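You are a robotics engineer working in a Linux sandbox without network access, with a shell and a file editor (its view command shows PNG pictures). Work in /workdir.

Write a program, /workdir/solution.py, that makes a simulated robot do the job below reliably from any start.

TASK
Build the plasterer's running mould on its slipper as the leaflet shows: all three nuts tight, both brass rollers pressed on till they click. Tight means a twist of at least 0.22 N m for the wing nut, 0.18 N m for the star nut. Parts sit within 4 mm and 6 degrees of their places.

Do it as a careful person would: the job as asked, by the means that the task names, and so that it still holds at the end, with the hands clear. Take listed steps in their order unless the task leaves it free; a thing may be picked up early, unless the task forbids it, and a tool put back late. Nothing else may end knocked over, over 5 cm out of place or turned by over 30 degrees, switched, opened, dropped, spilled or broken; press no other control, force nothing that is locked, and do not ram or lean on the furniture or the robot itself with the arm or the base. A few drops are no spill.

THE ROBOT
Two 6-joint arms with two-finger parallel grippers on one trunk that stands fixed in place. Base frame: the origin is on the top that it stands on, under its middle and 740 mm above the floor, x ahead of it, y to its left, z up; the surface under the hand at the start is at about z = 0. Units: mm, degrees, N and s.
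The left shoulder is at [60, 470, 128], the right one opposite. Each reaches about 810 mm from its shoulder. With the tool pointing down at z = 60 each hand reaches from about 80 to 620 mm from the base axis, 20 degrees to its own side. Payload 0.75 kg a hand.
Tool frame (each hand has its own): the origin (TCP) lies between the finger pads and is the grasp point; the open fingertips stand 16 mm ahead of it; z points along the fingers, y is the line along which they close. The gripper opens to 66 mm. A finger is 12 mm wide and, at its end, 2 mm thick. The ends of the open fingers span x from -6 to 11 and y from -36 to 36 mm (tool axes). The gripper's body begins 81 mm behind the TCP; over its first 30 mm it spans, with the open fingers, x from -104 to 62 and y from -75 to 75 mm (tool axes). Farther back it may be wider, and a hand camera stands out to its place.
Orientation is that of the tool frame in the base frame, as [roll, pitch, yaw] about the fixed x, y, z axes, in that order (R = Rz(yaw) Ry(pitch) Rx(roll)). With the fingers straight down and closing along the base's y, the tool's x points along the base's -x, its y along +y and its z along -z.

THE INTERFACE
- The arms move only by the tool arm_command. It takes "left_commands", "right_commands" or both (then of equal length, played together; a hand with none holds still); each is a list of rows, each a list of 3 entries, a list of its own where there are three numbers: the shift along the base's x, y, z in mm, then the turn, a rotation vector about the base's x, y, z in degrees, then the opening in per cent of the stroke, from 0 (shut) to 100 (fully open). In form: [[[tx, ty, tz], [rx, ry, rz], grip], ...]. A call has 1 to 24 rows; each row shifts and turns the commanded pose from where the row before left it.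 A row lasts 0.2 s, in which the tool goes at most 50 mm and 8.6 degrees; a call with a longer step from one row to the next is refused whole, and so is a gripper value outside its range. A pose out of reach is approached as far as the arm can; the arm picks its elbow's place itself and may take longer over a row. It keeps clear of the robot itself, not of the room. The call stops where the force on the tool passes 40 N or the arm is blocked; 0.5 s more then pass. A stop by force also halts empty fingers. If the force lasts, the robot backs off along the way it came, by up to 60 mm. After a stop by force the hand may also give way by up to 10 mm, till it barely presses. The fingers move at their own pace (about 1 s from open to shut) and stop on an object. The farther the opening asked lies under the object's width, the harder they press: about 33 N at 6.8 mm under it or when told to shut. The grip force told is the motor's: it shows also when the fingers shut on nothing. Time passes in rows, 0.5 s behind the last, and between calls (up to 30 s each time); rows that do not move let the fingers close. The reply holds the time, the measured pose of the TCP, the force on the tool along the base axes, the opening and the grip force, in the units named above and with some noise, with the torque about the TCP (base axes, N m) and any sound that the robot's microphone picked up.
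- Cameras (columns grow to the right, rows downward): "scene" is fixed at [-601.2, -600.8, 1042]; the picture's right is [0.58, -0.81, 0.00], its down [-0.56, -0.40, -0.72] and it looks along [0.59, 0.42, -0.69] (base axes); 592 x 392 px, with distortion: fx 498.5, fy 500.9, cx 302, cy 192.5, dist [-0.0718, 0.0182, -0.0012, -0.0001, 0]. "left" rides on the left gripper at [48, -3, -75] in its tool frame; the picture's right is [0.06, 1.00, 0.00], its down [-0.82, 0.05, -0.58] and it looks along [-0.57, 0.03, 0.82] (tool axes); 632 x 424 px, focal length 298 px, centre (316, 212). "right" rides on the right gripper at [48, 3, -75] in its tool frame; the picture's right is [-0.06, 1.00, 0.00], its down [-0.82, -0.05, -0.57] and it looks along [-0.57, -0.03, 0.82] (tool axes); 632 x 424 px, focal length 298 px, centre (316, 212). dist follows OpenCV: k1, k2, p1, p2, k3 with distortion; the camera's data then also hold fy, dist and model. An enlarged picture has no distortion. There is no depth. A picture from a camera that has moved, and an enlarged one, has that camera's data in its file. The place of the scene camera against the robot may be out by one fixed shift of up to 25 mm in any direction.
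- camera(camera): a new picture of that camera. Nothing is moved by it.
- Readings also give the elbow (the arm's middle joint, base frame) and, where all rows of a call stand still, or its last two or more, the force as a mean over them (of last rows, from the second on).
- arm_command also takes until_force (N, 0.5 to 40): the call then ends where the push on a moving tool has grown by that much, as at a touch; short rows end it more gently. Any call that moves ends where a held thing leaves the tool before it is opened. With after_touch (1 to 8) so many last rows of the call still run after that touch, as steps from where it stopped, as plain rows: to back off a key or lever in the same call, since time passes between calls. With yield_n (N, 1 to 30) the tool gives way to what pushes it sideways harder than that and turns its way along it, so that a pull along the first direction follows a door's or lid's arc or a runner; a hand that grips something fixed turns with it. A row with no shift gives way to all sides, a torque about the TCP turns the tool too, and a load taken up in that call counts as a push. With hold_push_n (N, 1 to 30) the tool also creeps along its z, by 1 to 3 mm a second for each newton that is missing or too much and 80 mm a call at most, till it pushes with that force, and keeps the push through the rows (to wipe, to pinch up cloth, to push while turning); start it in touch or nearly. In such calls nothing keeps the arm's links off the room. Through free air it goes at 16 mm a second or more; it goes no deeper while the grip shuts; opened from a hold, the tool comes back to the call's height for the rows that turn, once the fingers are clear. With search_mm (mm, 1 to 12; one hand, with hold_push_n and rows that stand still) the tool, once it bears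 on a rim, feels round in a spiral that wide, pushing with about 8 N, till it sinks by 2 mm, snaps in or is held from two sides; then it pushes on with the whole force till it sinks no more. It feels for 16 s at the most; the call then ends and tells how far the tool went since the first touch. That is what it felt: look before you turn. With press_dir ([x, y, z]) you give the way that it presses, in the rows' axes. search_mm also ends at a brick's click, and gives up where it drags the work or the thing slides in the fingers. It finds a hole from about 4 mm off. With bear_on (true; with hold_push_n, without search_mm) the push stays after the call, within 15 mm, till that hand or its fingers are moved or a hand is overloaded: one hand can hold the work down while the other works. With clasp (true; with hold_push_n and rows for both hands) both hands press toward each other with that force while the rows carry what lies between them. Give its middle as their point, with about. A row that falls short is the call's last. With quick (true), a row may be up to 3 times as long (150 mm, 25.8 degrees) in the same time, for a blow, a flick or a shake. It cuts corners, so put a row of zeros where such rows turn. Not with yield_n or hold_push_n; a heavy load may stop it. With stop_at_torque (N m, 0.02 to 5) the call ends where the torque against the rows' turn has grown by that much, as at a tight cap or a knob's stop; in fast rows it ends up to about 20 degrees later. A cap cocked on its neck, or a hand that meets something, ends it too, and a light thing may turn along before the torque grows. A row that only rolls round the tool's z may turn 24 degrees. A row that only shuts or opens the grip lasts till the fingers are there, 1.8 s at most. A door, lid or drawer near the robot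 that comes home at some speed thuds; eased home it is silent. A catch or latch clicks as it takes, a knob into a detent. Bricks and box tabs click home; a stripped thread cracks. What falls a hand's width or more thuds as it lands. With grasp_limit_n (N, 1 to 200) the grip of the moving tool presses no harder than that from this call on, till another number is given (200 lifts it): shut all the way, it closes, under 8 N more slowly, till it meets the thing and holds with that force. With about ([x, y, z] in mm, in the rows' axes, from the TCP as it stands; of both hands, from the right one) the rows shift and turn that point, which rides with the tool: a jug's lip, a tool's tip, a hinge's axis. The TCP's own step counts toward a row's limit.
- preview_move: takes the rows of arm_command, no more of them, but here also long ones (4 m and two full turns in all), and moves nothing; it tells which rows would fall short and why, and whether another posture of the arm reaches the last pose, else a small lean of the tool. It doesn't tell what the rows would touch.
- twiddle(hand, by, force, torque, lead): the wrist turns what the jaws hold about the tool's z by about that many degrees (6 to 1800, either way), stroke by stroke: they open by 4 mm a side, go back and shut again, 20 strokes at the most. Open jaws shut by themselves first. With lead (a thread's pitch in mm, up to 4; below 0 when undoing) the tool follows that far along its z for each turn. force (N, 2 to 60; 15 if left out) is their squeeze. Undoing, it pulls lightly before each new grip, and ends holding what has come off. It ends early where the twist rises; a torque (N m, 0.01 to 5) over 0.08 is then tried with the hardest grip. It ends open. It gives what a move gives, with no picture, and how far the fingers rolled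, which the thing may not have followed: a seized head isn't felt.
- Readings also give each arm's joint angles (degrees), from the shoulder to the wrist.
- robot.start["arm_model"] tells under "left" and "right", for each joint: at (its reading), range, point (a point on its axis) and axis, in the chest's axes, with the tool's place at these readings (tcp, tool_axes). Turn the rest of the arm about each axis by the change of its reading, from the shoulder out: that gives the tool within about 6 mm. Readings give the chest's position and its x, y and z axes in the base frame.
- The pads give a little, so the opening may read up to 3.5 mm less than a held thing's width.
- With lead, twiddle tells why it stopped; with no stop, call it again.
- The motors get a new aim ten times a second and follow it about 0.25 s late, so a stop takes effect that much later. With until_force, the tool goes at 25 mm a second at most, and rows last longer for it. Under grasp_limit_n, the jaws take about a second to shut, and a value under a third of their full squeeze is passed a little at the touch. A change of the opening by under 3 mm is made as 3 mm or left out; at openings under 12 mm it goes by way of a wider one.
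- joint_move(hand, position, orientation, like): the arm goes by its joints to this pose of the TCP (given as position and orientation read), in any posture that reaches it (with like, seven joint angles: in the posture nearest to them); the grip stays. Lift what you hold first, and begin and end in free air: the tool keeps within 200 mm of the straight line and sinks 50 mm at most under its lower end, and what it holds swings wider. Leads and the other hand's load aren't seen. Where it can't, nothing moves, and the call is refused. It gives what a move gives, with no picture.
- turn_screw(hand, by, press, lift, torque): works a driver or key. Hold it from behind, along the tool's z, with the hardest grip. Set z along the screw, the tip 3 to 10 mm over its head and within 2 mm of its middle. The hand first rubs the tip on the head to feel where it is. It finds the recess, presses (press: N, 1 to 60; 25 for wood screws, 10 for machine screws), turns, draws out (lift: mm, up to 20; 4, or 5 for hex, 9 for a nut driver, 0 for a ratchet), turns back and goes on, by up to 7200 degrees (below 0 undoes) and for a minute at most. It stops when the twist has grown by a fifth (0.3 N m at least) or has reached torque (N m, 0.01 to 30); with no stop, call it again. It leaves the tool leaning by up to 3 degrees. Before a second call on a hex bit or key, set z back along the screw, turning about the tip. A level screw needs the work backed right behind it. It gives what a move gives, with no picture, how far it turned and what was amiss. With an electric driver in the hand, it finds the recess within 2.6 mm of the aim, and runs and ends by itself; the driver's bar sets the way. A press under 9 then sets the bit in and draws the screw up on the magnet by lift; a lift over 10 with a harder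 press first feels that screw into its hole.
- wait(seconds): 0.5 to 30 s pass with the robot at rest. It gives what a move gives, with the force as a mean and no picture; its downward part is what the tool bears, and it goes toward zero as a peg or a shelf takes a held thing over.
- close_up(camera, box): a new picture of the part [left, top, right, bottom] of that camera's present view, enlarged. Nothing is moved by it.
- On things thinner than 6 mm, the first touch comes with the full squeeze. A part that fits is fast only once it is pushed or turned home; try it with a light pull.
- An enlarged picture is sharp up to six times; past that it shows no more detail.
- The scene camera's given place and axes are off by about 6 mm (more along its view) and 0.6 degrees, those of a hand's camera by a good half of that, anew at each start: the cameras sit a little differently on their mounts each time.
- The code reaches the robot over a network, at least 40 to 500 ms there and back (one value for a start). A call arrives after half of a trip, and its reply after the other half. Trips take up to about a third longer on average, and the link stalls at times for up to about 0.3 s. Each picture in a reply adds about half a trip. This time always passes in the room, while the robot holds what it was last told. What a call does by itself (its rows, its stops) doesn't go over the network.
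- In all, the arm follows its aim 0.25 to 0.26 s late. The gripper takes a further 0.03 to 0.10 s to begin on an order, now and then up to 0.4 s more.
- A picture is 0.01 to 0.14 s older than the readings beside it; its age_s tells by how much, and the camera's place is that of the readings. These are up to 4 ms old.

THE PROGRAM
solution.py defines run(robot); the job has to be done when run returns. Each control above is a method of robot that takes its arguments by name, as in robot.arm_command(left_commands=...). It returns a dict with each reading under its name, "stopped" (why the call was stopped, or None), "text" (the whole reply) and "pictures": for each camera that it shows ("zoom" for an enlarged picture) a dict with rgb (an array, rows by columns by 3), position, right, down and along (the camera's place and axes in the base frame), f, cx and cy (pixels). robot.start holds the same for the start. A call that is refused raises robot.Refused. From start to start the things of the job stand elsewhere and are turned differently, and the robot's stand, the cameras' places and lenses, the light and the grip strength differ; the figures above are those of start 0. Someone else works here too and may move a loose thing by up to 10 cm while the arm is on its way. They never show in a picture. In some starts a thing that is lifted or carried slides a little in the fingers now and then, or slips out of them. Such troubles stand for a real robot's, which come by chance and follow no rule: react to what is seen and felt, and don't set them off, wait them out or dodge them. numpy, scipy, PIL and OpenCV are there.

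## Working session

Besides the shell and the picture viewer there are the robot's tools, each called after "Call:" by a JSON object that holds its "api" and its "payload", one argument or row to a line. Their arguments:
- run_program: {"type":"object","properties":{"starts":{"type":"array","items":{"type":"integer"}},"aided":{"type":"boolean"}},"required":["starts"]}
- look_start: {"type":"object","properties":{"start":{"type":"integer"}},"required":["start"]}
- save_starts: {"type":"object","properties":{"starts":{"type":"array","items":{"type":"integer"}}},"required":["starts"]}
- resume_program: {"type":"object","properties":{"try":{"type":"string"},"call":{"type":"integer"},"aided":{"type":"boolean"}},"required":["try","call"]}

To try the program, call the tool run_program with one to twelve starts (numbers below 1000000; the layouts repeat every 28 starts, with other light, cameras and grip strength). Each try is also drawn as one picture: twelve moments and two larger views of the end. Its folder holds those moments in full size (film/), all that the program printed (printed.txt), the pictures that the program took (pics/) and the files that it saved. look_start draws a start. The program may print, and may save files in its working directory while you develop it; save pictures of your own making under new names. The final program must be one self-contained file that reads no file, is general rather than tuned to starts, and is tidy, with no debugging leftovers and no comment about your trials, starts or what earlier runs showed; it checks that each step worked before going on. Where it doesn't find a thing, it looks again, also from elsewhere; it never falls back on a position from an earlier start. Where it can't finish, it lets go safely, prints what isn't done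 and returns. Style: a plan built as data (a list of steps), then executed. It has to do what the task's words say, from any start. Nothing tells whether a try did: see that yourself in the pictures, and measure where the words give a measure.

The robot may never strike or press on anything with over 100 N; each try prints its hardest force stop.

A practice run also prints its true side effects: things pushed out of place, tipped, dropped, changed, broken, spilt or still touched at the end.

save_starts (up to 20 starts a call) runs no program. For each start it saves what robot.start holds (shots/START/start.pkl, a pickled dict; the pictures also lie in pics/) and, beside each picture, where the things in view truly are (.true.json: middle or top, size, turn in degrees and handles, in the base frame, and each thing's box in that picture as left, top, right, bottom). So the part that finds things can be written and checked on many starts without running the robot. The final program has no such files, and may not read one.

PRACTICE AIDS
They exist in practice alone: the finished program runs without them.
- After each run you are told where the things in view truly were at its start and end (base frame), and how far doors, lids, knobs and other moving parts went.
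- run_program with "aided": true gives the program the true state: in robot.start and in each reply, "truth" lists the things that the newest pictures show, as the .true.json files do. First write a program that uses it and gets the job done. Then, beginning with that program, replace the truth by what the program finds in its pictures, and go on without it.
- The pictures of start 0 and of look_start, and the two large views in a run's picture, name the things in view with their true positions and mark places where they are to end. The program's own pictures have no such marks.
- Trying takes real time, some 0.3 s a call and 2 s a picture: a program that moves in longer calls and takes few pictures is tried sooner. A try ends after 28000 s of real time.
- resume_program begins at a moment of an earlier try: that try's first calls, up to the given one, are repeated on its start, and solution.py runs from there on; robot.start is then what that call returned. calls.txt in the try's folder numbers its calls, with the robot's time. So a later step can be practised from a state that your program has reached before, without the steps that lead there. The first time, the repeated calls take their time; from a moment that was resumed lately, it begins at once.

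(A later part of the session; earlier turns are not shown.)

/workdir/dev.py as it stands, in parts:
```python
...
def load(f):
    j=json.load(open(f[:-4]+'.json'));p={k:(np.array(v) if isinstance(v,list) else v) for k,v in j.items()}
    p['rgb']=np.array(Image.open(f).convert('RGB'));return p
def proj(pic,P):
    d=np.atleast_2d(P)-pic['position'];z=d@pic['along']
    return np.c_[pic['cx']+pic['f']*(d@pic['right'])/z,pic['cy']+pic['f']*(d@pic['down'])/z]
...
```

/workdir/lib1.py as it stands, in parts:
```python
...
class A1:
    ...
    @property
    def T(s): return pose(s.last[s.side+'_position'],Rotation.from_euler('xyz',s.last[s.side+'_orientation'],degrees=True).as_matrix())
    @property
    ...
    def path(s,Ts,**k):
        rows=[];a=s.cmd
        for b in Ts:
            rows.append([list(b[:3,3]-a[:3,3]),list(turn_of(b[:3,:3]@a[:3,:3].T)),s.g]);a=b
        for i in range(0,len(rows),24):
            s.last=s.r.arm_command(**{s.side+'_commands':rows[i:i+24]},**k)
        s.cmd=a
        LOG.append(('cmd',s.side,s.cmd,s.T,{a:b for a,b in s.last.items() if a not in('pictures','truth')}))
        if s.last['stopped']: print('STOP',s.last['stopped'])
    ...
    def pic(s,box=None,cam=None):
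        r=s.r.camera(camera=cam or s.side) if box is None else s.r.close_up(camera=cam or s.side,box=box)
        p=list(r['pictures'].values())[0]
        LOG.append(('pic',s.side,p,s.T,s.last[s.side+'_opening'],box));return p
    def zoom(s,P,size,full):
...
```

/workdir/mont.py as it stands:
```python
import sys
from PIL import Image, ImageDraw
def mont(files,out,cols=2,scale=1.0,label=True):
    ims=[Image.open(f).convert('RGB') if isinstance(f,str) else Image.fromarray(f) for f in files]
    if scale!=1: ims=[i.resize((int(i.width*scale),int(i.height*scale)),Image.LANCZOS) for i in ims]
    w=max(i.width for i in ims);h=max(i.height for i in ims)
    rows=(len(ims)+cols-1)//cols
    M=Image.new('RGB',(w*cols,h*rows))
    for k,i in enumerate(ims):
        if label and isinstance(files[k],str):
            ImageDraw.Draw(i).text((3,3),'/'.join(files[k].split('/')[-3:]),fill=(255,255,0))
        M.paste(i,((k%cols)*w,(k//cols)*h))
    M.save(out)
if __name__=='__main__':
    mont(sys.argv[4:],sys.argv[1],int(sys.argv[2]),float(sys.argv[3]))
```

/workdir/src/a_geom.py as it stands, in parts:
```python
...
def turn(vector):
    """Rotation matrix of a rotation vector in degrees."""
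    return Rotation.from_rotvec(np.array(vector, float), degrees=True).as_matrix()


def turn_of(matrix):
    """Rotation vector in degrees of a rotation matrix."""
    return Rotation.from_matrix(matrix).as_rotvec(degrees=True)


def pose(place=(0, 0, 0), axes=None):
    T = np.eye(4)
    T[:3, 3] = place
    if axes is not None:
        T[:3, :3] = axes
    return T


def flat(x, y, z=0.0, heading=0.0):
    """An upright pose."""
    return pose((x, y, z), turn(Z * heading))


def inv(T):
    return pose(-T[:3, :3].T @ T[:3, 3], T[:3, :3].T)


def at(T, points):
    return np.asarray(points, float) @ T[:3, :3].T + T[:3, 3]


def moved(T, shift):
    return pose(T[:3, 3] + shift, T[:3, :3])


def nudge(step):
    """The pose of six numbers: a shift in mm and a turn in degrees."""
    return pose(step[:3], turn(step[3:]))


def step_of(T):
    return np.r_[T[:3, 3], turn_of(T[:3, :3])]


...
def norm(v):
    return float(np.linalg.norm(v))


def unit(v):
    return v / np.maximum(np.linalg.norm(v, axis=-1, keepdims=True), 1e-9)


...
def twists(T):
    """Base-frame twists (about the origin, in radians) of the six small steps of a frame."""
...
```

View /workdir/v/a.png

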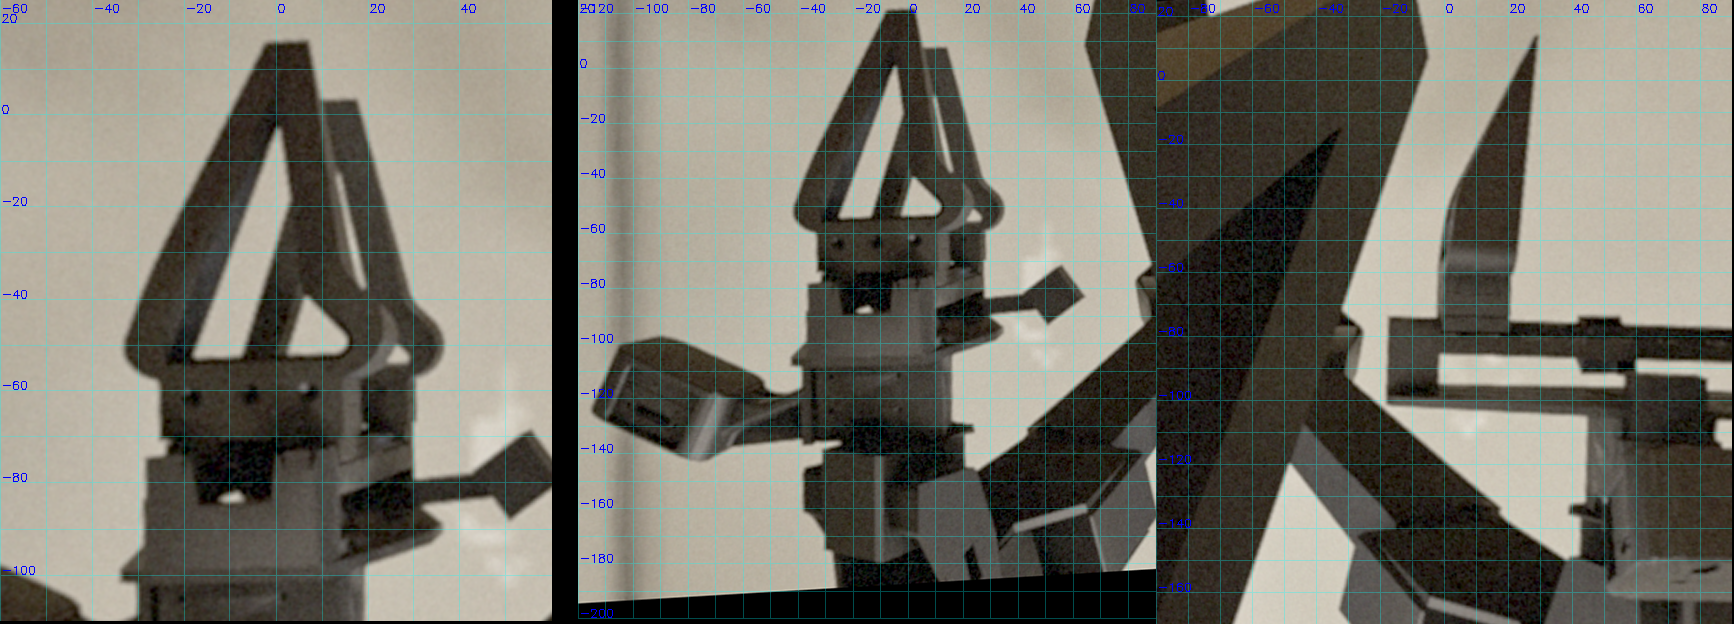

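View /workdir/v/b.png

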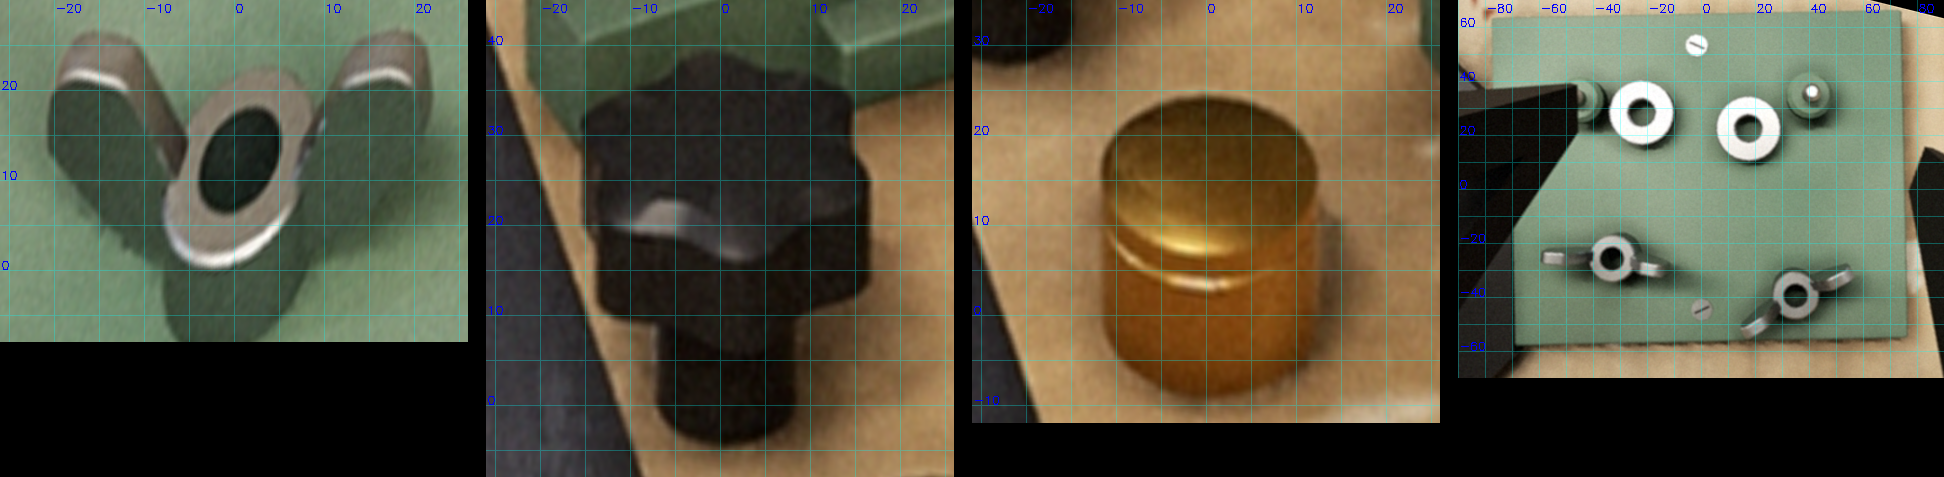

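```bash
cd /workdir; cat > src/b_shapes.py <<'E'


# ---------------------------------------------------------------- the things' shapes

BENCH, WOOD, PALE, STEEL, ZINC, GREEN, BRASS, BLACK, HOLE, FINGER = range(10)


class Solid:
    """A convex solid between two rings of corners. Only a sharp one has edges to look for."""

    def __init__(self, low, high, stuff, sharp=True):
        low, high = np.array(low, float), np.array(high, float)
        n = len(low)
        self.corners = np.vstack([low, high])
        self.stuff, self.sharp = stuff, sharp
        self.middle = self.corners.mean(0)
        self.radius = np.linalg.norm(self.corners - self.middle, axis=1).max()
        low2, high2 = np.roll(low, -1, 0), np.roll(high, -1, 0)
        normals = unit(np.vstack([np.cross(low, low2).sum(0), np.cross(high, high2).sum(0),
                                  np.cross(high2 - low, high - low2)]))
        spots = np.vstack([low.mean(0), high.mean(0), (low + low2 + high + high2) / 4])
        self.normals = normals * np.sign(((spots - self.middle) * normals).sum(1))[:, None]
        self.offsets = (self.normals * spots).sum(1)
        i = np.arange(n)
        j = (i + 1) % n
        self.ends = np.vstack([np.c_[i, j], np.c_[i + n, j + n], np.c_[j, j + n]])
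        self.faces = np.vstack([np.c_[0 * i, i + 2], np.c_[0 * i + 1, i + 2], np.c_[i + 2, j + 2]])
        self.creased = (self.normals[self.faces[:, 0]] * self.normals[self.faces[:, 1]]).sum(1) < 0.6

    def hit(self, eye, rays):
        """How far along each ray it is met (inf where missed), and on which face."""
        towards = rays @ self.normals.T
        towards[np.abs(towards) < 1e-9] = 1e-9
        t = (self.offsets - self.normals @ eye) / towards
        entering = np.where(towards < 0, t, -np.inf)
        face, near = entering.argmax(1), entering.max(1)
        met = (near < np.where(towards > 0, t, np.inf).min(1)) & (near > 0)
        return np.where(met, near, np.inf), face


def prism(outline, axis, low, high, stuff, sharp=True):
    return Solid(np.insert(np.array(outline, float), axis, low, 1),
                 np.insert(np.array(outline, float), axis, high, 1), stuff, sharp)


def box(xs, ys, zs, stuff, sharp=True):
    return prism([(xs[0], ys[0]), (xs[1], ys[0]), (xs[1], ys[1]), (xs[0], ys[1])], 2, *zs, stuff, sharp)


def post(x, y, zs, radius, stuff, top_radius=None, sides=20, sharp=True):
    a = np.arange(sides) * 2 * np.pi / sides
    ring = np.c_[np.cos(a), np.sin(a), 0 * a] * (1 + 3.3 / sides ** 2)
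    return Solid(ring * radius + (x, y, zs[0]), ring * (top_radius or radius) + (x, y, zs[1]), stuff, sharp)


def pin(x, y, zs, radius, stuff, chamfer=1.3):
    neck = zs[1] - chamfer
    return [post(x, y, (zs[0], neck), radius, stuff),
            post(x, y, (neck, zs[1]), radius, stuff, radius - chamfer)]


def hole(x, y, z, radius):
    return post(x, y, (z - 0.02, z + 0.02), radius, HOLE)


def profile(levels, back, ys, stuff):
    """A plate with a straight back edge; levels are (z, x) points up its moulded front edge."""
    return [prism([(x0, z0), (back, z0), (back, z1), (x1, z1)], 1, *ys, stuff)
            for (z0, x0), (z1, x1) in zip(levels, levels[1:]) if z1 > z0]


def slipper_shape(L=140, W=58, H=22, mx=25.7, my=9.7, mc=0, sx=41, sy=108, sr=4, sh=53, dy=44, dr=4, dh=38, px=-48,
                  py=116, pr=4, ph=34):
    solids = [box((-W, W), (-L, L), (0, H), WOOD), box((mc - mx, mc + mx), (-my, my), (H - 0.02, H + 0.02), HOLE)]
    for s in (1, -1):
        solids += pin(sx, s * sy, (H, sh), sr, STEEL) + pin(sx, s * dy, (H, dh), dr, PALE)
        solids += pin(px, s * py, (H, ph), pr, STEEL)
    return solids


def stock_shape(L=55, T=9, H=125, sx=11, sr=3.5, sh=140, tx=25, td=18, a=17, b=-36, c=27, d=83, e=103):
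    levels = [(0, -L), (a, -L), (a, b), (c, b), (29, -26), (36, -14), (48, -5), (61, -1), (d, 0), (d, -14),
              (93, -17), (101, -27), (e, -37), (e, -L), (H, -L)]
    return (profile(levels, L, (-T, T), WOOD) + [box((-tx, tx), (-T, T), (-td, 0), WOOD)]
            + pin(sx, 0, (H, sh), sr, STEEL))


def template_shape(f=-55, k=26.5, y0=-11.8, y1=-9.4, z0=0, H=127.4, tb=-29.5, th=150, fx=-4.5, fy=9, hx=11, hr=4.5, d=80.5, e=100):
    levels = [(z0, f), (16, f), (16, -40), (26, -40), (28, -28), (34, -17), (46, -8), (60, -4), (d, -3), (d, -17),
              (91, -21), (98, -29), (e, -39), (e, f), (H, f)]
    return (profile(levels, k, (y0, y1), ZINC) + [box((f, tb), (y0, y1), (H, th), ZINC),
            box((fx, k), (y1, fy), (125, H), ZINC), hole(hx, 0, H, hr)])


def brace_shape(L=56, W=14, F=12, T=8, H=95, U=42, a=-15, b=3, c=66, d=93, h1=21, h2=-43, hr=4.7):
    return [box((-W, W), (-L, L), (0, F), WOOD), box((-T, T), (U, L), (F, H), WOOD),
            prism([(a, F), (b, F), (U, c), (U, d)], 0, -T, T, WOOD), hole(0, h1, F, hr), hole(0, h2, F, hr)]


def washer_shape(r=10.5, h=5, hr=4.7):
    return [post(0, 0, (-h / 2, h / 2), r, STEEL, sides=28), hole(0, 0, h / 2, hr), hole(0, 0, -h / 2, hr)]


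def wing_shape(r=7.5, h=10, hr=4.1, t=1.75, w=21, top=22.8, a=13, b=18.5, c=19, d=14, e=9, f=3):
    outline = np.array([(6.5, f), (12, f + 1.5), (18, e), (w, d), (w, c), (b, top), (a, top - .6), (6.5, h)])
    return [post(0, 0, (0, h), r, STEEL), hole(0, 0, h, hr)] + [
        prism(outline * (s, 1), 0, -t, t, STEEL) for s in (1, -1)]


def star_shape(r=7.5, h=16, top=27.5, c=11.5, l=5.5, core=13.8, dome=29):
    lobes = [post(c * np.cos(a), c * np.sin(a), (h, top), l, BLACK, sides=14) for a in np.radians(np.arange(30, 390, 60))]
    return lobes + [post(0, 0, (0, h), r, BLACK), post(0, 0, (h, top), core, BLACK)]


def roller_shape(r=12, h=15.5, top=18, tr=5):
    return [post(0, 0, (0, h), r, BRASS, sides=28), post(0, 0, (h, top), r, BRASS, tr, sides=28)]


def tray_shape(W=60, L=75, H=8, px=-33, py=40, pr=7.5, ph=18, qr=3, qh=24):
    solids = [box((-W, W), (-L, L), (0, H), GREEN)]
    for s in (1, -1):
        solids += [post(px, s * py, (H, ph), pr, GREEN)] + pin(px, s * py, (ph, qh), qr, STEEL)
    return solids


def socket_shape(L=62, W=23, H=22):
    return [box((-L, L), (-W, W), (0, H), GREEN)]


def hanger_shape(x0=-24, x1=46, y0=-18, y1=38, H=7, a=-61, b=32, c=-18, d=-5, e=14, f=-4, g=26, w=9):
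    return [box((x0, x1), (y0, y1), (0, H), GREEN), box((a, b), (c, d), (0, e), GREEN),
            box((f, g), (-w, w), (H, 139), GREEN)] + pin(11, 0, (139, 147), 2.7, STEEL)


def finger_shape(side, x0=-2.4, x1=7.4, tip=16, t0=1.5, xa=-23, xb=21, t1=20, y=0.0, ya=0.0):
    def ring(xs, ys, z):
        return [(xs[0], side * ys[0], z), (xs[1], side * ys[0], z), (xs[1], side * ys[1], z), (xs[0], side * ys[1], z)]
    return [Solid(ring((x0, x1), (y, y + t0), tip), ring((xa, xb), (ya, t1), -35), FINGER),
            Solid(ring((xa, xb + 1), (ya, t1 + 1), -35), ring((-29, 31), (-1, 24), -45), FINGER, False),
            box((-29, 31), (-side, side * 24), (-58, -45), FINGER, False)]
E
cat > src/c_sight.py <<'E'


# ---------------------------------------------------------------- seeing

class Picture:
    """A picture with its lens. The camera's axes are right, down and along."""

    def __init__(self, data):
        self.rgb = np.ascontiguousarray(data["rgb"])
        self.f = float(data["f"])
        self.centre = np.array([data["cx"], data["cy"]], float) - 0.5
        self.size = np.array(self.rgb.shape[1::-1])
        axes = Rotation.from_matrix(np.array([data["right"], data["down"], data["along"]]).T).as_matrix()
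        self.told = pose(data["position"], axes)
        self.smooth = cv2.GaussianBlur(self.rgb.astype(np.float32), (0, 0), 0.6)

    def project(self, camera, points):
        p = at(inv(camera), points)
        return self.centre + self.f * p[..., :2] / np.maximum(p[..., 2:], 1.0), p[..., 2]

    def rays(self, camera, pixels):
        """Base-frame rays, each one unit deep."""
        d = (np.asarray(pixels, float) - self.centre) / self.f
        return np.concatenate([d, np.ones_like(d[..., :1])], -1) @ camera[:3, :3].T

    def on_level(self, camera, pixels, z):
        rays = self.rays(camera, pixels)
        return camera[:3, 3] + rays * ((z - camera[2, 3]) / np.minimum(rays[..., 2:], -1e-3))

    def holds(self, pixels, margin=0):
        return ((pixels >= margin) & (pixels <= self.size - 1 - margin)).all(-1)


def sample(image, pixels):
    pixels = pixels.astype(np.float32)
    return cv2.remap(image, pixels[..., 0], pixels[..., 1], cv2.INTER_LINEAR, borderMode=cv2.BORDER_REPLICATE)


def cast(bodies, eye, rays):
    """What each ray meets first among (solids, pose) bodies: depth, body, stuff and face normal."""
    depth = np.full(len(rays), np.inf)
    which = np.full(len(rays), -1)
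    stuff = np.full(len(rays), BENCH)
    normal = np.tile(Z, (len(rays), 1))
    for k, (solids, T) in enumerate(bodies):
        local, start = rays @ T[:3, :3], at(inv(T), eye)
        directions = unit(local)
        for solid in solids:
            away = solid.middle - start
            slack = away @ away - solid.radius ** 2
            near = np.flatnonzero(directions @ away > np.sqrt(slack)) if slack > 0 else np.arange(len(rays))
            if len(near):
                t, face = solid.hit(start, local[near])
                first = t < depth[near] - 1e-4
                near = near[first]
                depth[near], which[near], stuff[near] = t[first], k, solid.stuff
                normal[near] = solid.normals[face[first]] @ T[:3, :3].T
    return depth, which, stuff, normal


class Outline:
    """Points on the edges that the wanted bodies should show, with what lies on either side."""

    def __init__(self, picture, camera, bodies, wanted, spacing=5.0):
        eye, found = camera[:3, 3], []
        for k in wanted:
            solids, T = bodies[k]
            start = at(inv(T), eye)
            for s, solid in enumerate(solids):
                front = (solid.normals @ start > solid.offsets)[solid.faces]
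                edges = np.flatnonzero((front[:, 0] != front[:, 1]) | (front[:, 0] & solid.creased))
                if not solid.sharp or not len(edges):
                    continue
                ends = at(T, solid.corners)[solid.ends[edges]]
                pixels, depth = picture.project(camera, ends)
                length = np.minimum(np.linalg.norm(pixels[:, 1] - pixels[:, 0], axis=1), 900) * (depth.min(1) > 15)
                counts = np.diff(np.r_[0, np.floor(np.cumsum(length) / spacing + 0.5)]).astype(int)
                e = np.repeat(np.arange(len(edges)), counts)
                share = (np.arange(len(e)) - np.repeat(np.cumsum(counts) - counts, counts) + 0.5) / counts[e]
                along = ends[e, 1] - ends[e, 0]
                found.append(np.c_[ends[e, 0] + share[:, None] * along, unit(along), 0 * e + k, 0 * e + s, edges[e], share])
        found = np.vstack(found) if found else np.zeros((0, 10))
        found = found[picture.holds(picture.project(camera, found[:, :3])[0], 4)]
        points, n = found[:, :3], len(found)
        pixels, depth = picture.project(camera, points)
        tangent = unit(picture.project(camera, points + 0.1 * found[:, 3:6])[0] - pixels)
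        across = tangent[:, ::-1] * (1, -1)
        probes = pixels + np.array([0, -0.7, 0.7, -2.5, 2.5, -5, 5])[:, None, None] * across
        far, which, stuff, normal = (a.reshape(7, n, *a.shape[1:]) for a in
                                     cast(bodies, eye, picture.rays(camera, probes.reshape(-1, 2))))
        own_finger = np.array([bodies[int(k)][0][0].stuff == FINGER for k in found[:, 6]], bool)
        plain = (stuff[1] == stuff[3]) & (stuff[2] == stuff[4])
        same = (stuff[1] == stuff[2]) & (((normal[1] * normal[2]).sum(1) > 0.6) | np.isin(stuff[1], (BLACK, BRASS, FINGER)))
        keep = (far[0] > depth - 0.6) & plain & ~same & (own_finger | (stuff != FINGER).all(0))
        self.points, self.pixels, self.depth, self.across = points[keep], pixels[keep], depth[keep], across[keep]
        self.body, self.source = found[keep, 6].astype(int), found[keep, 7:]
        self.stuff, self.rise = stuff[1:3, keep].T, normal[1:3, keep, 2].T
        self.behind = which[1:3, keep].T


# Typical log(red / green), log(blue / green) and log brightness of each stuff.
TINTS = np.array([[0.17, -0.38, 5.1], [0.55, -0.42, 4.5], [0.3, -0.4, 4.9], [0.03, -0.05, 4.8], [0.03, -0.05, 4.5],
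                  [-0.2, -0.22, 4.5], [0.35, -1.1, 4.7], [0.05, -0.03, 3.4], [0.2, -0.2, 3.2], [0.05, -0.1, 2.8]])
SURE_SHADE = np.isin(np.arange(10), (BLACK, HOLE, FINGER))


def tints(rgb):
    logs = np.log(rgb + 8.0)
    return np.stack([logs[..., 0] - logs[..., 1], logs[..., 2] - logs[..., 1], np.log(rgb.mean(-1) + 12.0)], -1)


def edge_merit(change, stuff):
    """How well a change of tints across an edge (points by trials by 3) suits the stuffs on its sides; 0 to 1."""
    expected = TINTS[stuff[:, 1]] - TINTS[stuff[:, 0]]
    shaded = SURE_SHADE[stuff].any(1)
    colour = expected[:, :2] * ~shaded[:, None]
    size = np.linalg.norm(colour, axis=1)
    hue = (change[..., :2] * unit(colour)[:, None]).sum(-1) / np.clip(0.45 * size, 0.07, 0.2)[:, None]
    shade = np.where(shaded[:, None], change[..., 2] * np.sign(expected[:, 2:]) / 0.6, np.abs(change[..., 2]) / 0.3)
    share = np.where(size > 0.12, 0.65, 0.0)[:, None]
    return np.maximum(share * np.tanh(hue) + (1 - share) * np.tanh(shade), 0)


def edge_profiles(picture, outline, reach):
    """Merit and steepness at half-pixel steps across each outline point."""
    steps = np.arange(-2 * reach - 3, 2 * reach + 4) / 2
    spots = outline.pixels[:, None] + steps[None, :, None] * outline.across[:, None]
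    along = (outline.across[:, ::-1] * (1, -1))[:, None]
    rgb = sum(sample(picture.smooth, spots + k * along) for k in (-1.2, 0, 1.2)) / 3
    tint = tints(rgb)
    merit = edge_merit(tint[:, 6:] - tint[:, :-6], outline.stuff) * picture.holds(spots[:, 3:-3], 1)
    return steps[3:-3], merit, np.linalg.norm(rgb[:, 4:-2] - rgb[:, 2:-4], axis=2)


def find_edges(picture, outline, reach):
    """How far across each outline point its edge lies, in pixels, and how clear that edge is."""
    steps, merit, steep = edge_profiles(picture, outline, reach)
    peak = (steep[:, 1:-1] >= steep[:, :-2]) & (steep[:, 1:-1] > steep[:, 2:])
    rating = merit[:, 1:-1] * peak * np.tanh(steep[:, 1:-1] / 12) * (steep[:, 1:-1] / steep.max(1, keepdims=True).clip(1)) ** 0.3
    best = (rating * (1 - 0.4 * (steps[1:-1] / reach) ** 2)).argmax(1)
    rows = np.arange(len(best))
    a, b, c = (steep[rows, best + k] for k in range(3))
    return steps[best + 1] + 0.25 * (a - c) / np.minimum(a - 2 * b + c, -1e-6).clip(None, -np.abs(a - c) / 2), rating[rows, best]


def edge_rows(picture, camera, points, across):
    """Pixels across each edge for a unit of each base-frame twist of its body."""
    p = at(inv(camera), points)
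    g = np.c_[across, -(across * p[:, :2]).sum(1) / p[:, 2]] * (picture.f / p[:, 2:]) @ camera[:3, :3].T
    return np.c_[g, np.cross(points, g)]
E
cat > dev2.py <<'E'
import pickle, json, glob, sys, time
from PIL import Image
for _f in sorted(glob.glob('/workdir/src/[a-c]_*.py')): exec(compile(open(_f).read(),_f,'exec'))
from dev import load
from mont import mont
def truth_bodies(tr,sh=None):
    sh=sh or {}
    out=[]
    def S(n): return sh.get(n) or globals()[n+'_shape']()
    for t in tr:
        n=t['name'];x,y,z=t['centre'];h=t['yaw']+90
        if 'slipper' in n: out.append(('slipper',flat(x,y,0,h)))
        if 'stock' in n: out+= [('stock',flat(x,y,22,h)),('socket',flat(x,y,0,h))]
        if 'template' in n: out+=[('template',flat(x+14.3,y+1.4,14,h)),('hanger',flat(x+14.3,y+1.4,0,h))]
        if 'brace' in n: out.append(('brace',flat(x,y,0,h)))
        if 'washer' in n and not t['tilt']: out.append(('washer',flat(x,y,z-.5,h)))
        if 'wing' in n: out.append(('wing',flat(x,y,8,h)))
        if 'star' in n: out.append(('star',flat(x,y,0,h)))
        if 'roller' in n: out.append(('roller',flat(x,y,0,h)))
    out.append(('tray',flat(45,-300)))
    return [n for n,T in out],[(S(n),T) for n,T in out]
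def draw(pic,o,off=None,w=None,s=2):
    im=cv2.resize(pic.rgb,None,fx=s,fy=s,interpolation=cv2.INTER_CUBIC)
    for i,p in enumerate(o.pixels):
        c=(0,255,255) if w is None else ((0,255,0) if w[i]>.25 and abs(off[i])<1 else (255,0,255))
        cv2.circle(im,tuple(np.round((p+.5)*s*8-4).astype(int)),10,c,-1,cv2.LINE_AA,3)
    return im
def fit_camera(pic,cam,bodies,wanted,fixed=(),sig=(8,2.5),reaches=(16,10,6,4,3)):
    cam0=cam
    for reach in reaches:
        o=Outline(pic,cam,bodies+list(fixed),wanted)
        if len(o.points)<20: return cam,o,None,None
        off,w=find_edges(pic,o,reach)
        J=-edge_rows(pic,cam,o.points,o.across)@twists(cam)
        Pi=np.diag([1/sig[0]**2]*3+[1/sig[1]**2]*3);e=step_of(inv(cam)@cam0);d=np.zeros(6)
        for sc in (reach/2,reach/3,reach/4,reach/5,reach/5):
            r=off-J@d;ww=w/(1+(r/sc)**2)**2/sc**2
            d=np.linalg.solve(J.T@(J*ww[:,None])+Pi,J.T@(ww*off)+Pi@e)
        cam=cam@nudge(d)
    o=Outline(pic,cam,bodies+list(fixed),wanted);off,w=find_edges(pic,o,3)
    return cam,o,off,w
def coarse(pic,cam,bodies,wanted,fixed=(),R=44,step=2):
    o=Outline(pic,cam,bodies+list(fixed),wanted,9)
    if len(o.points)<10: return cam
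    g=np.arange(-R,R+1,step);sh=np.stack(np.meshgrid(g,g),-1).reshape(-1,2)
    t=tints(cv2.GaussianBlur(pic.smooth,(0,0),1.5));sp=o.pixels[:,None]+sh[None]
    m=edge_merit(sample(t,sp+3*o.across[:,None])-sample(t,sp-3*o.across[:,None]),o.stuff).mean(0)
    b=sh[m.argmax()];c=o.pixels.mean(0)
    r0,r1=unit(pic.rays(cam,c)),unit(pic.rays(cam,c+b))
    return pose(cam[:3,3],turn(np.degrees(np.cross(r1,r0)))@cam[:3,:3])
def fingers(T,opening): return [(finger_shape(s),T@pose((0,s*opening/2,0))) for s in(1,-1)]
E
python3 - <<'E'
exec(open('dev2.py').read())
out=[]
for run,idx in (('007_start2',(1,4,30,33)),):
    LOG,tr=pickle.load(open(f'runs/{run}/log.pkl','rb'));names,bodies=truth_bodies(tr)
    pics=[l for l in LOG if l[0]=='pic']
    for i in idx:
        _,side,p,T,op,_=pics[i];pic=Picture(p);t=time.time();F=fingers(T,op)
        cam=coarse(pic,pic.told,bodies,range(len(bodies)),F)
        F=fingers(cam@inv(pic.told)@T,op)
        cam,o,off,w=fit_camera(pic,cam,bodies,range(len(bodies)),F)
        print(time.time()-t,len(o.points),step_of(inv(T)@cam@inv(pic.told)@T).round(1))
        F=fingers(cam@inv(pic.told)@T,op)
        o=Outline(pic,cam,bodies+F,range(len(bodies)+2));off,w=find_edges(pic,o,3)
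        out.append(draw(pic,o,off,w,1.5))
mont(out,'v/a.png',2)
E
```

```text
0.32138919830322266 492 [-3.  -0.8 -2.3 -2.  -3.5 -1.4]
0.29526638984680176 578 [ 8.1 -3.3 -3.8  2.9  3.6 -0.3]
0.2097313404083252 413 [-1.6  0.4  2.9 -0.6  0.7  0.5]
0.29892635345458984 795 [-2.6  2.3  3.3  0.4 -1.   0.4]
```

View /workdir/v/a.png

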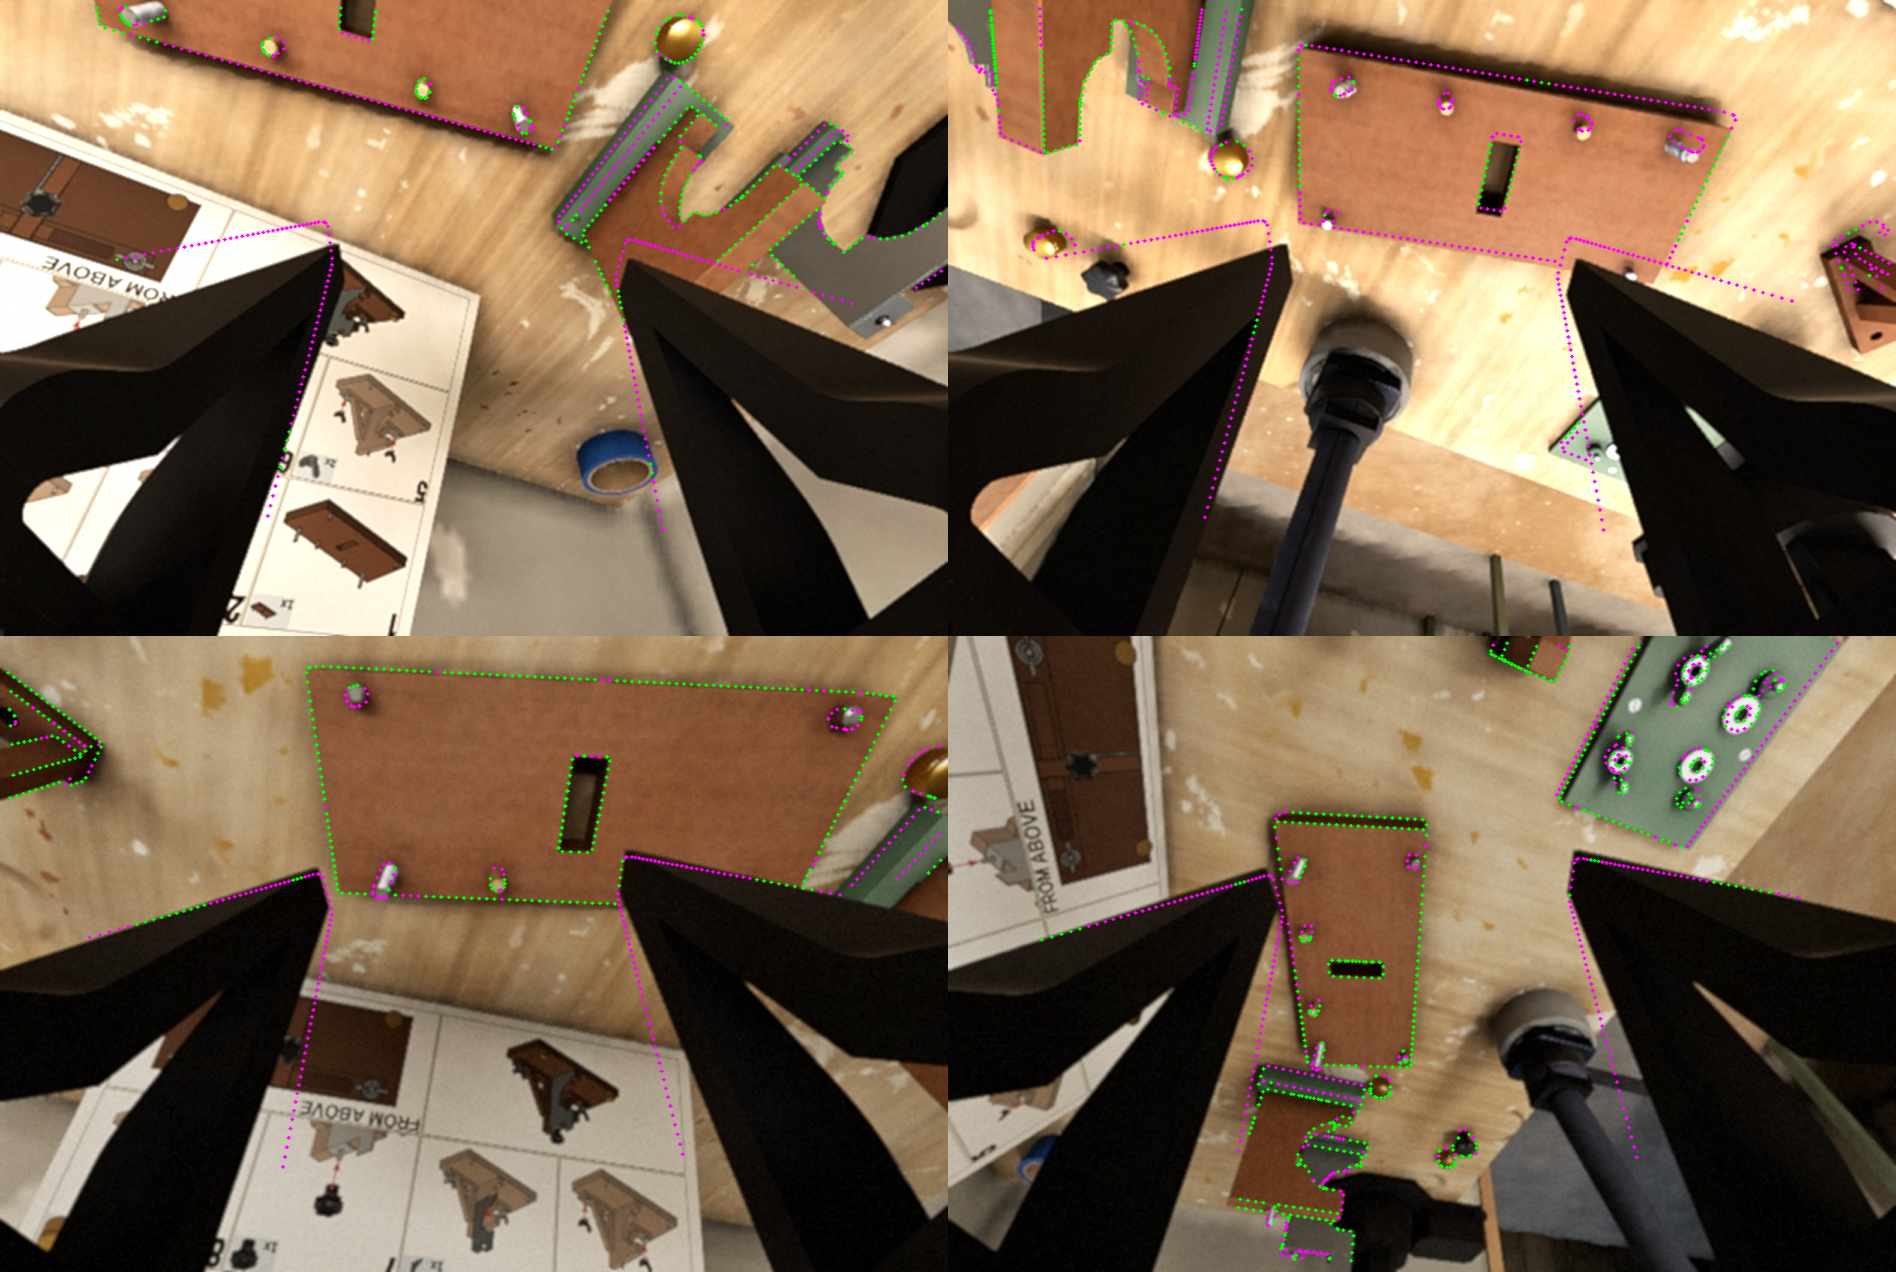

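```bash
cd /workdir; cat > batch.py <<'E'
exec(open('/workdir/dev2.py').read())
import inspect
def defaults(n):
    return {k:float(v.default) for k,v in inspect.signature(globals()[n+'_shape']).parameters.items() if v.default is not inspect._empty}
def pts_of(solids,src):
    P=np.zeros((len(src),3))
    for s in np.unique(src[:,0]).astype(int):
        m=src[:,0]==s;e=solids[s].corners[solids[s].ends[src[m,1].astype(int)]]
        P[m]=e[:,0]+src[m,2:]*(e[:,1]-e[:,0])
    return P
E
python3 - <<'E'
exec(open('batch.py').read())
MOUNT={}
V=[]
for s in range(14):
    st=pickle.load(open(f'shots/{s}/start.pkl','rb'))
    for side in('left','right'):
        T=pose(st[side+'_position'],Rotation.from_euler('xyz',st[side+'_orientation'],degrees=True).as_matrix())
        pic=Picture(st['pictures'][side]);MOUNT.setdefault(side,[]).append(step_of(inv(T)@pic.told));V.append(((s,side),pic,st[side+'_opening']))
for k in MOUNT: print(k,np.mean(MOUNT[k],0).round(3),np.std(MOUNT[k],0).round(2))
print([(v[1].f,v[1].size.tolist(),v[1].centre.tolist()) for v in V[::5]])
M={k:nudge(np.mean(MOUNT[k],0)) for k in MOUNT}
for n,op in((28,66.1),(31,40),(33,20),(36,6.1),(38,0)): V.append(((2,'left'),Picture(load(f'runs/006_start2/pics/0{n}_left.png')),op))
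keys=sorted(set(v[0] for v in V));par=defaults('finger');par.update(xa=-23,xb=17,ya=3);pk=list(par);p0=dict(par)
cam={k:M[k[1]] for k in keys}
def B(op,par): return [(finger_shape(s,**par),pose((0,s*op/2,0))) for s in(1,-1)]
for k,pic,op in V[:28]:
    b=B(op,par);o=Outline(pic,cam[k],b,[0,1]);best=None
    t=tints(pic.smooth)
    g=np.mgrid[-9:9.1:1,-9:9.1:1,-9:9.1:1.5].reshape(3,-1).T
    uv=pic.project(cam[k],o.points[:,None]-g[None])[0]
    m=edge_merit(sample(t,uv+2*o.across[:,None])-sample(t,uv-2*o.across[:,None]),o.stuff).mean(0)
    cam[k]=moved(cam[k],g[m.argmax()])
for reach in(10,8,6,5,4,3,3,3):
    N=6*len(keys)+len(pk);H=np.zeros((N,N));g=np.zeros(N);res=[]
    for k,pic,op in V:
        b=B(op,par);o=Outline(pic,cam[k],b,[0,1]);off,w=find_edges(pic,o,reach)
        E=edge_rows(pic,cam[k],o.points,o.across);J=np.zeros((len(off),N));i=keys.index(k)*6
        J[:,i:i+6]=-E@twists(cam[k])
        for j,n in enumerate(pk):
            b2=B(op,{**par,n:par[n]+.01})
            for q in(0,1):
                m=o.body==q;J[m,6*len(keys)+j]=((pts_of(b2[q][0],o.source[m])-pts_of(b[q][0],o.source[m]))*E[m,:3]).sum(1)/.01
        sc=reach/4;ww=w/(1+(off/sc)**2)/sc**2*(o.points[:,2]>-22);H+=J.T@(J*ww[:,None]);g+=J.T@(ww*off);res+=list(off[(w>.3)&(o.points[:,2]>-22)])
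    for n,k in enumerate(keys):
        Pi=np.diag([1/2.5**2]*3+[1/.25**2]*3);H[n*6:n*6+6,n*6:n*6+6]+=Pi;g[n*6:n*6+6]+=Pi@step_of(inv(cam[k])@M[k[1]])
    for j,n in enumerate(pk):
        s=1/(.01 if n=='y' else 4)**2;H[6*len(keys)+j,6*len(keys)+j]+=s;g[6*len(keys)+j]+=s*(p0[n]-par[n])
    d=np.linalg.solve(H,g)
    for n,k in enumerate(keys): cam[k]=cam[k]@nudge(d[n*6:n*6+6])
    for j,n in enumerate(pk): par[n]+=d[6*len(keys)+j]
    print(reach,np.median(np.abs(res)).round(2),{k:round(float(v),2) for k,v in par.items()})
D=np.array([np.r_[cam[k][:3,3]-M[k[1]][:3,3],turn_of(cam[k][:3,:3]@M[k[1]][:3,:3].T)] for k in keys]);print(D.mean(0).round(2),D.std(0).round(2));print(D[:8].round(1))
out=[]
for k,pic,op in (V[0],V[3],V[-3],V[-1]):
    o=Outline(pic,cam[k],B(op,par),[0,1]);out.append(draw(pic,o,*find_edges(pic,o,3),1.1))
mont(out,'v/a.png',2)
E
```

```text
left [ 48.157  -2.83  -75.173 -28.09  -26.446  83.644] [0.18 0.37 0.16 0.04 0.07 0.06]
right [ 47.951   2.756 -74.911 -26.878 -28.544  90.221] [0.34 0.17 0.18 0.03 0.06 0.07]
[(297.6, [632, 424], [315.5, 211.5]), (297.6, [632, 424], [315.5, 211.5]), (297.6, [632, 424], [315.5, 211.5]), (297.6, [632, 424], [315.5, 211.5]), (297.6, [632, 424], [315.5, 211.5]), (297.6, [632, 424], [315.5, 211.5])]
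10 1.63 {'x0': -1.89, 'x1': 8.25, 'tip': 15.45, 't0': 1.34, 'xa': -19.41, 'xb': 18.82, 't1': 21.77, 'y': -0.0, 'ya': 4.8}
8 0.21 {'x0': -1.88, 'x1': 8.16, 'tip': 15.62, 't0': 1.21, 'xa': -19.71, 'xb': 18.71, 't1': 22.25, 'y': 0.0, 'ya': 4.86}
6 0.12 {'x0': -1.86, 'x1': 8.16, 'tip': 15.6, 't0': 1.23, 'xa': -19.83, 'xb': 18.63, 't1': 22.52, 'y': 0.0, 'ya': 4.92}
5 0.1 {'x0': -1.86, 'x1': 8.16, 'tip': 15.57, 't0': 1.25, 'xa': -19.93, 'xb': 18.56, 't1': 22.75, 'y': 0.0, 'ya': 4.97}
4 0.09 {'x0': -1.85, 'x1': 8.16, 'tip': 15.55, 't0': 1.28, 'xa': -20.01, 'xb': 18.48, 't1': 23.01, 'y': 0.0, 'ya': 5.02}
3 0.08 {'x0': -1.84, 'x1': 8.16, 'tip': 15.52, 't0': 1.31, 'xa': -20.14, 'xb': 18.4, 't1': 23.3, 'y': 0.0, 'ya': 5.09}
3 0.07 {'x0': -1.84, 'x1': 8.15, 'tip': 15.51, 't0': 1.35, 'xa': -20.16, 'xb': 18.37, 't1': 23.41, 'y': 0.0, 'ya': 5.09}
3 0.08 {'x0': -1.84, 'x1': 8.15, 'tip': 15.51, 't0': 1.37, 'xa': -20.17, 'xb': 18.34, 't1': 23.48, 'y': 0.0, 'ya': 5.1}
[-0.08  0.14 -0.01  0.03 -0.   -0.01] [3.01 2.08 2.72 0.15 0.11 0.28]
[[-1.4 -2.5 -0.7 -0.2 -0.1 -0.1]
 [ 1.8  3.6 -5.2 -0.2 -0.   0.3]
 [ 3.5  0.5 -0.6 -0.2 -0.   0.1]
 [-0.  -2.5 -0.6  0.1 -0.1  0.1]
 [ 6.4 -2.5 -1.2 -0.1 -0.2  0.2]
 [-1.4  1.   0.7  0.3 -0.1  0.1]
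 [-2.  -2.7  3.6  0.   0.2 -0.2]
 [-0.3  2.3 -0.8  0.   0.3  0.3]]
```

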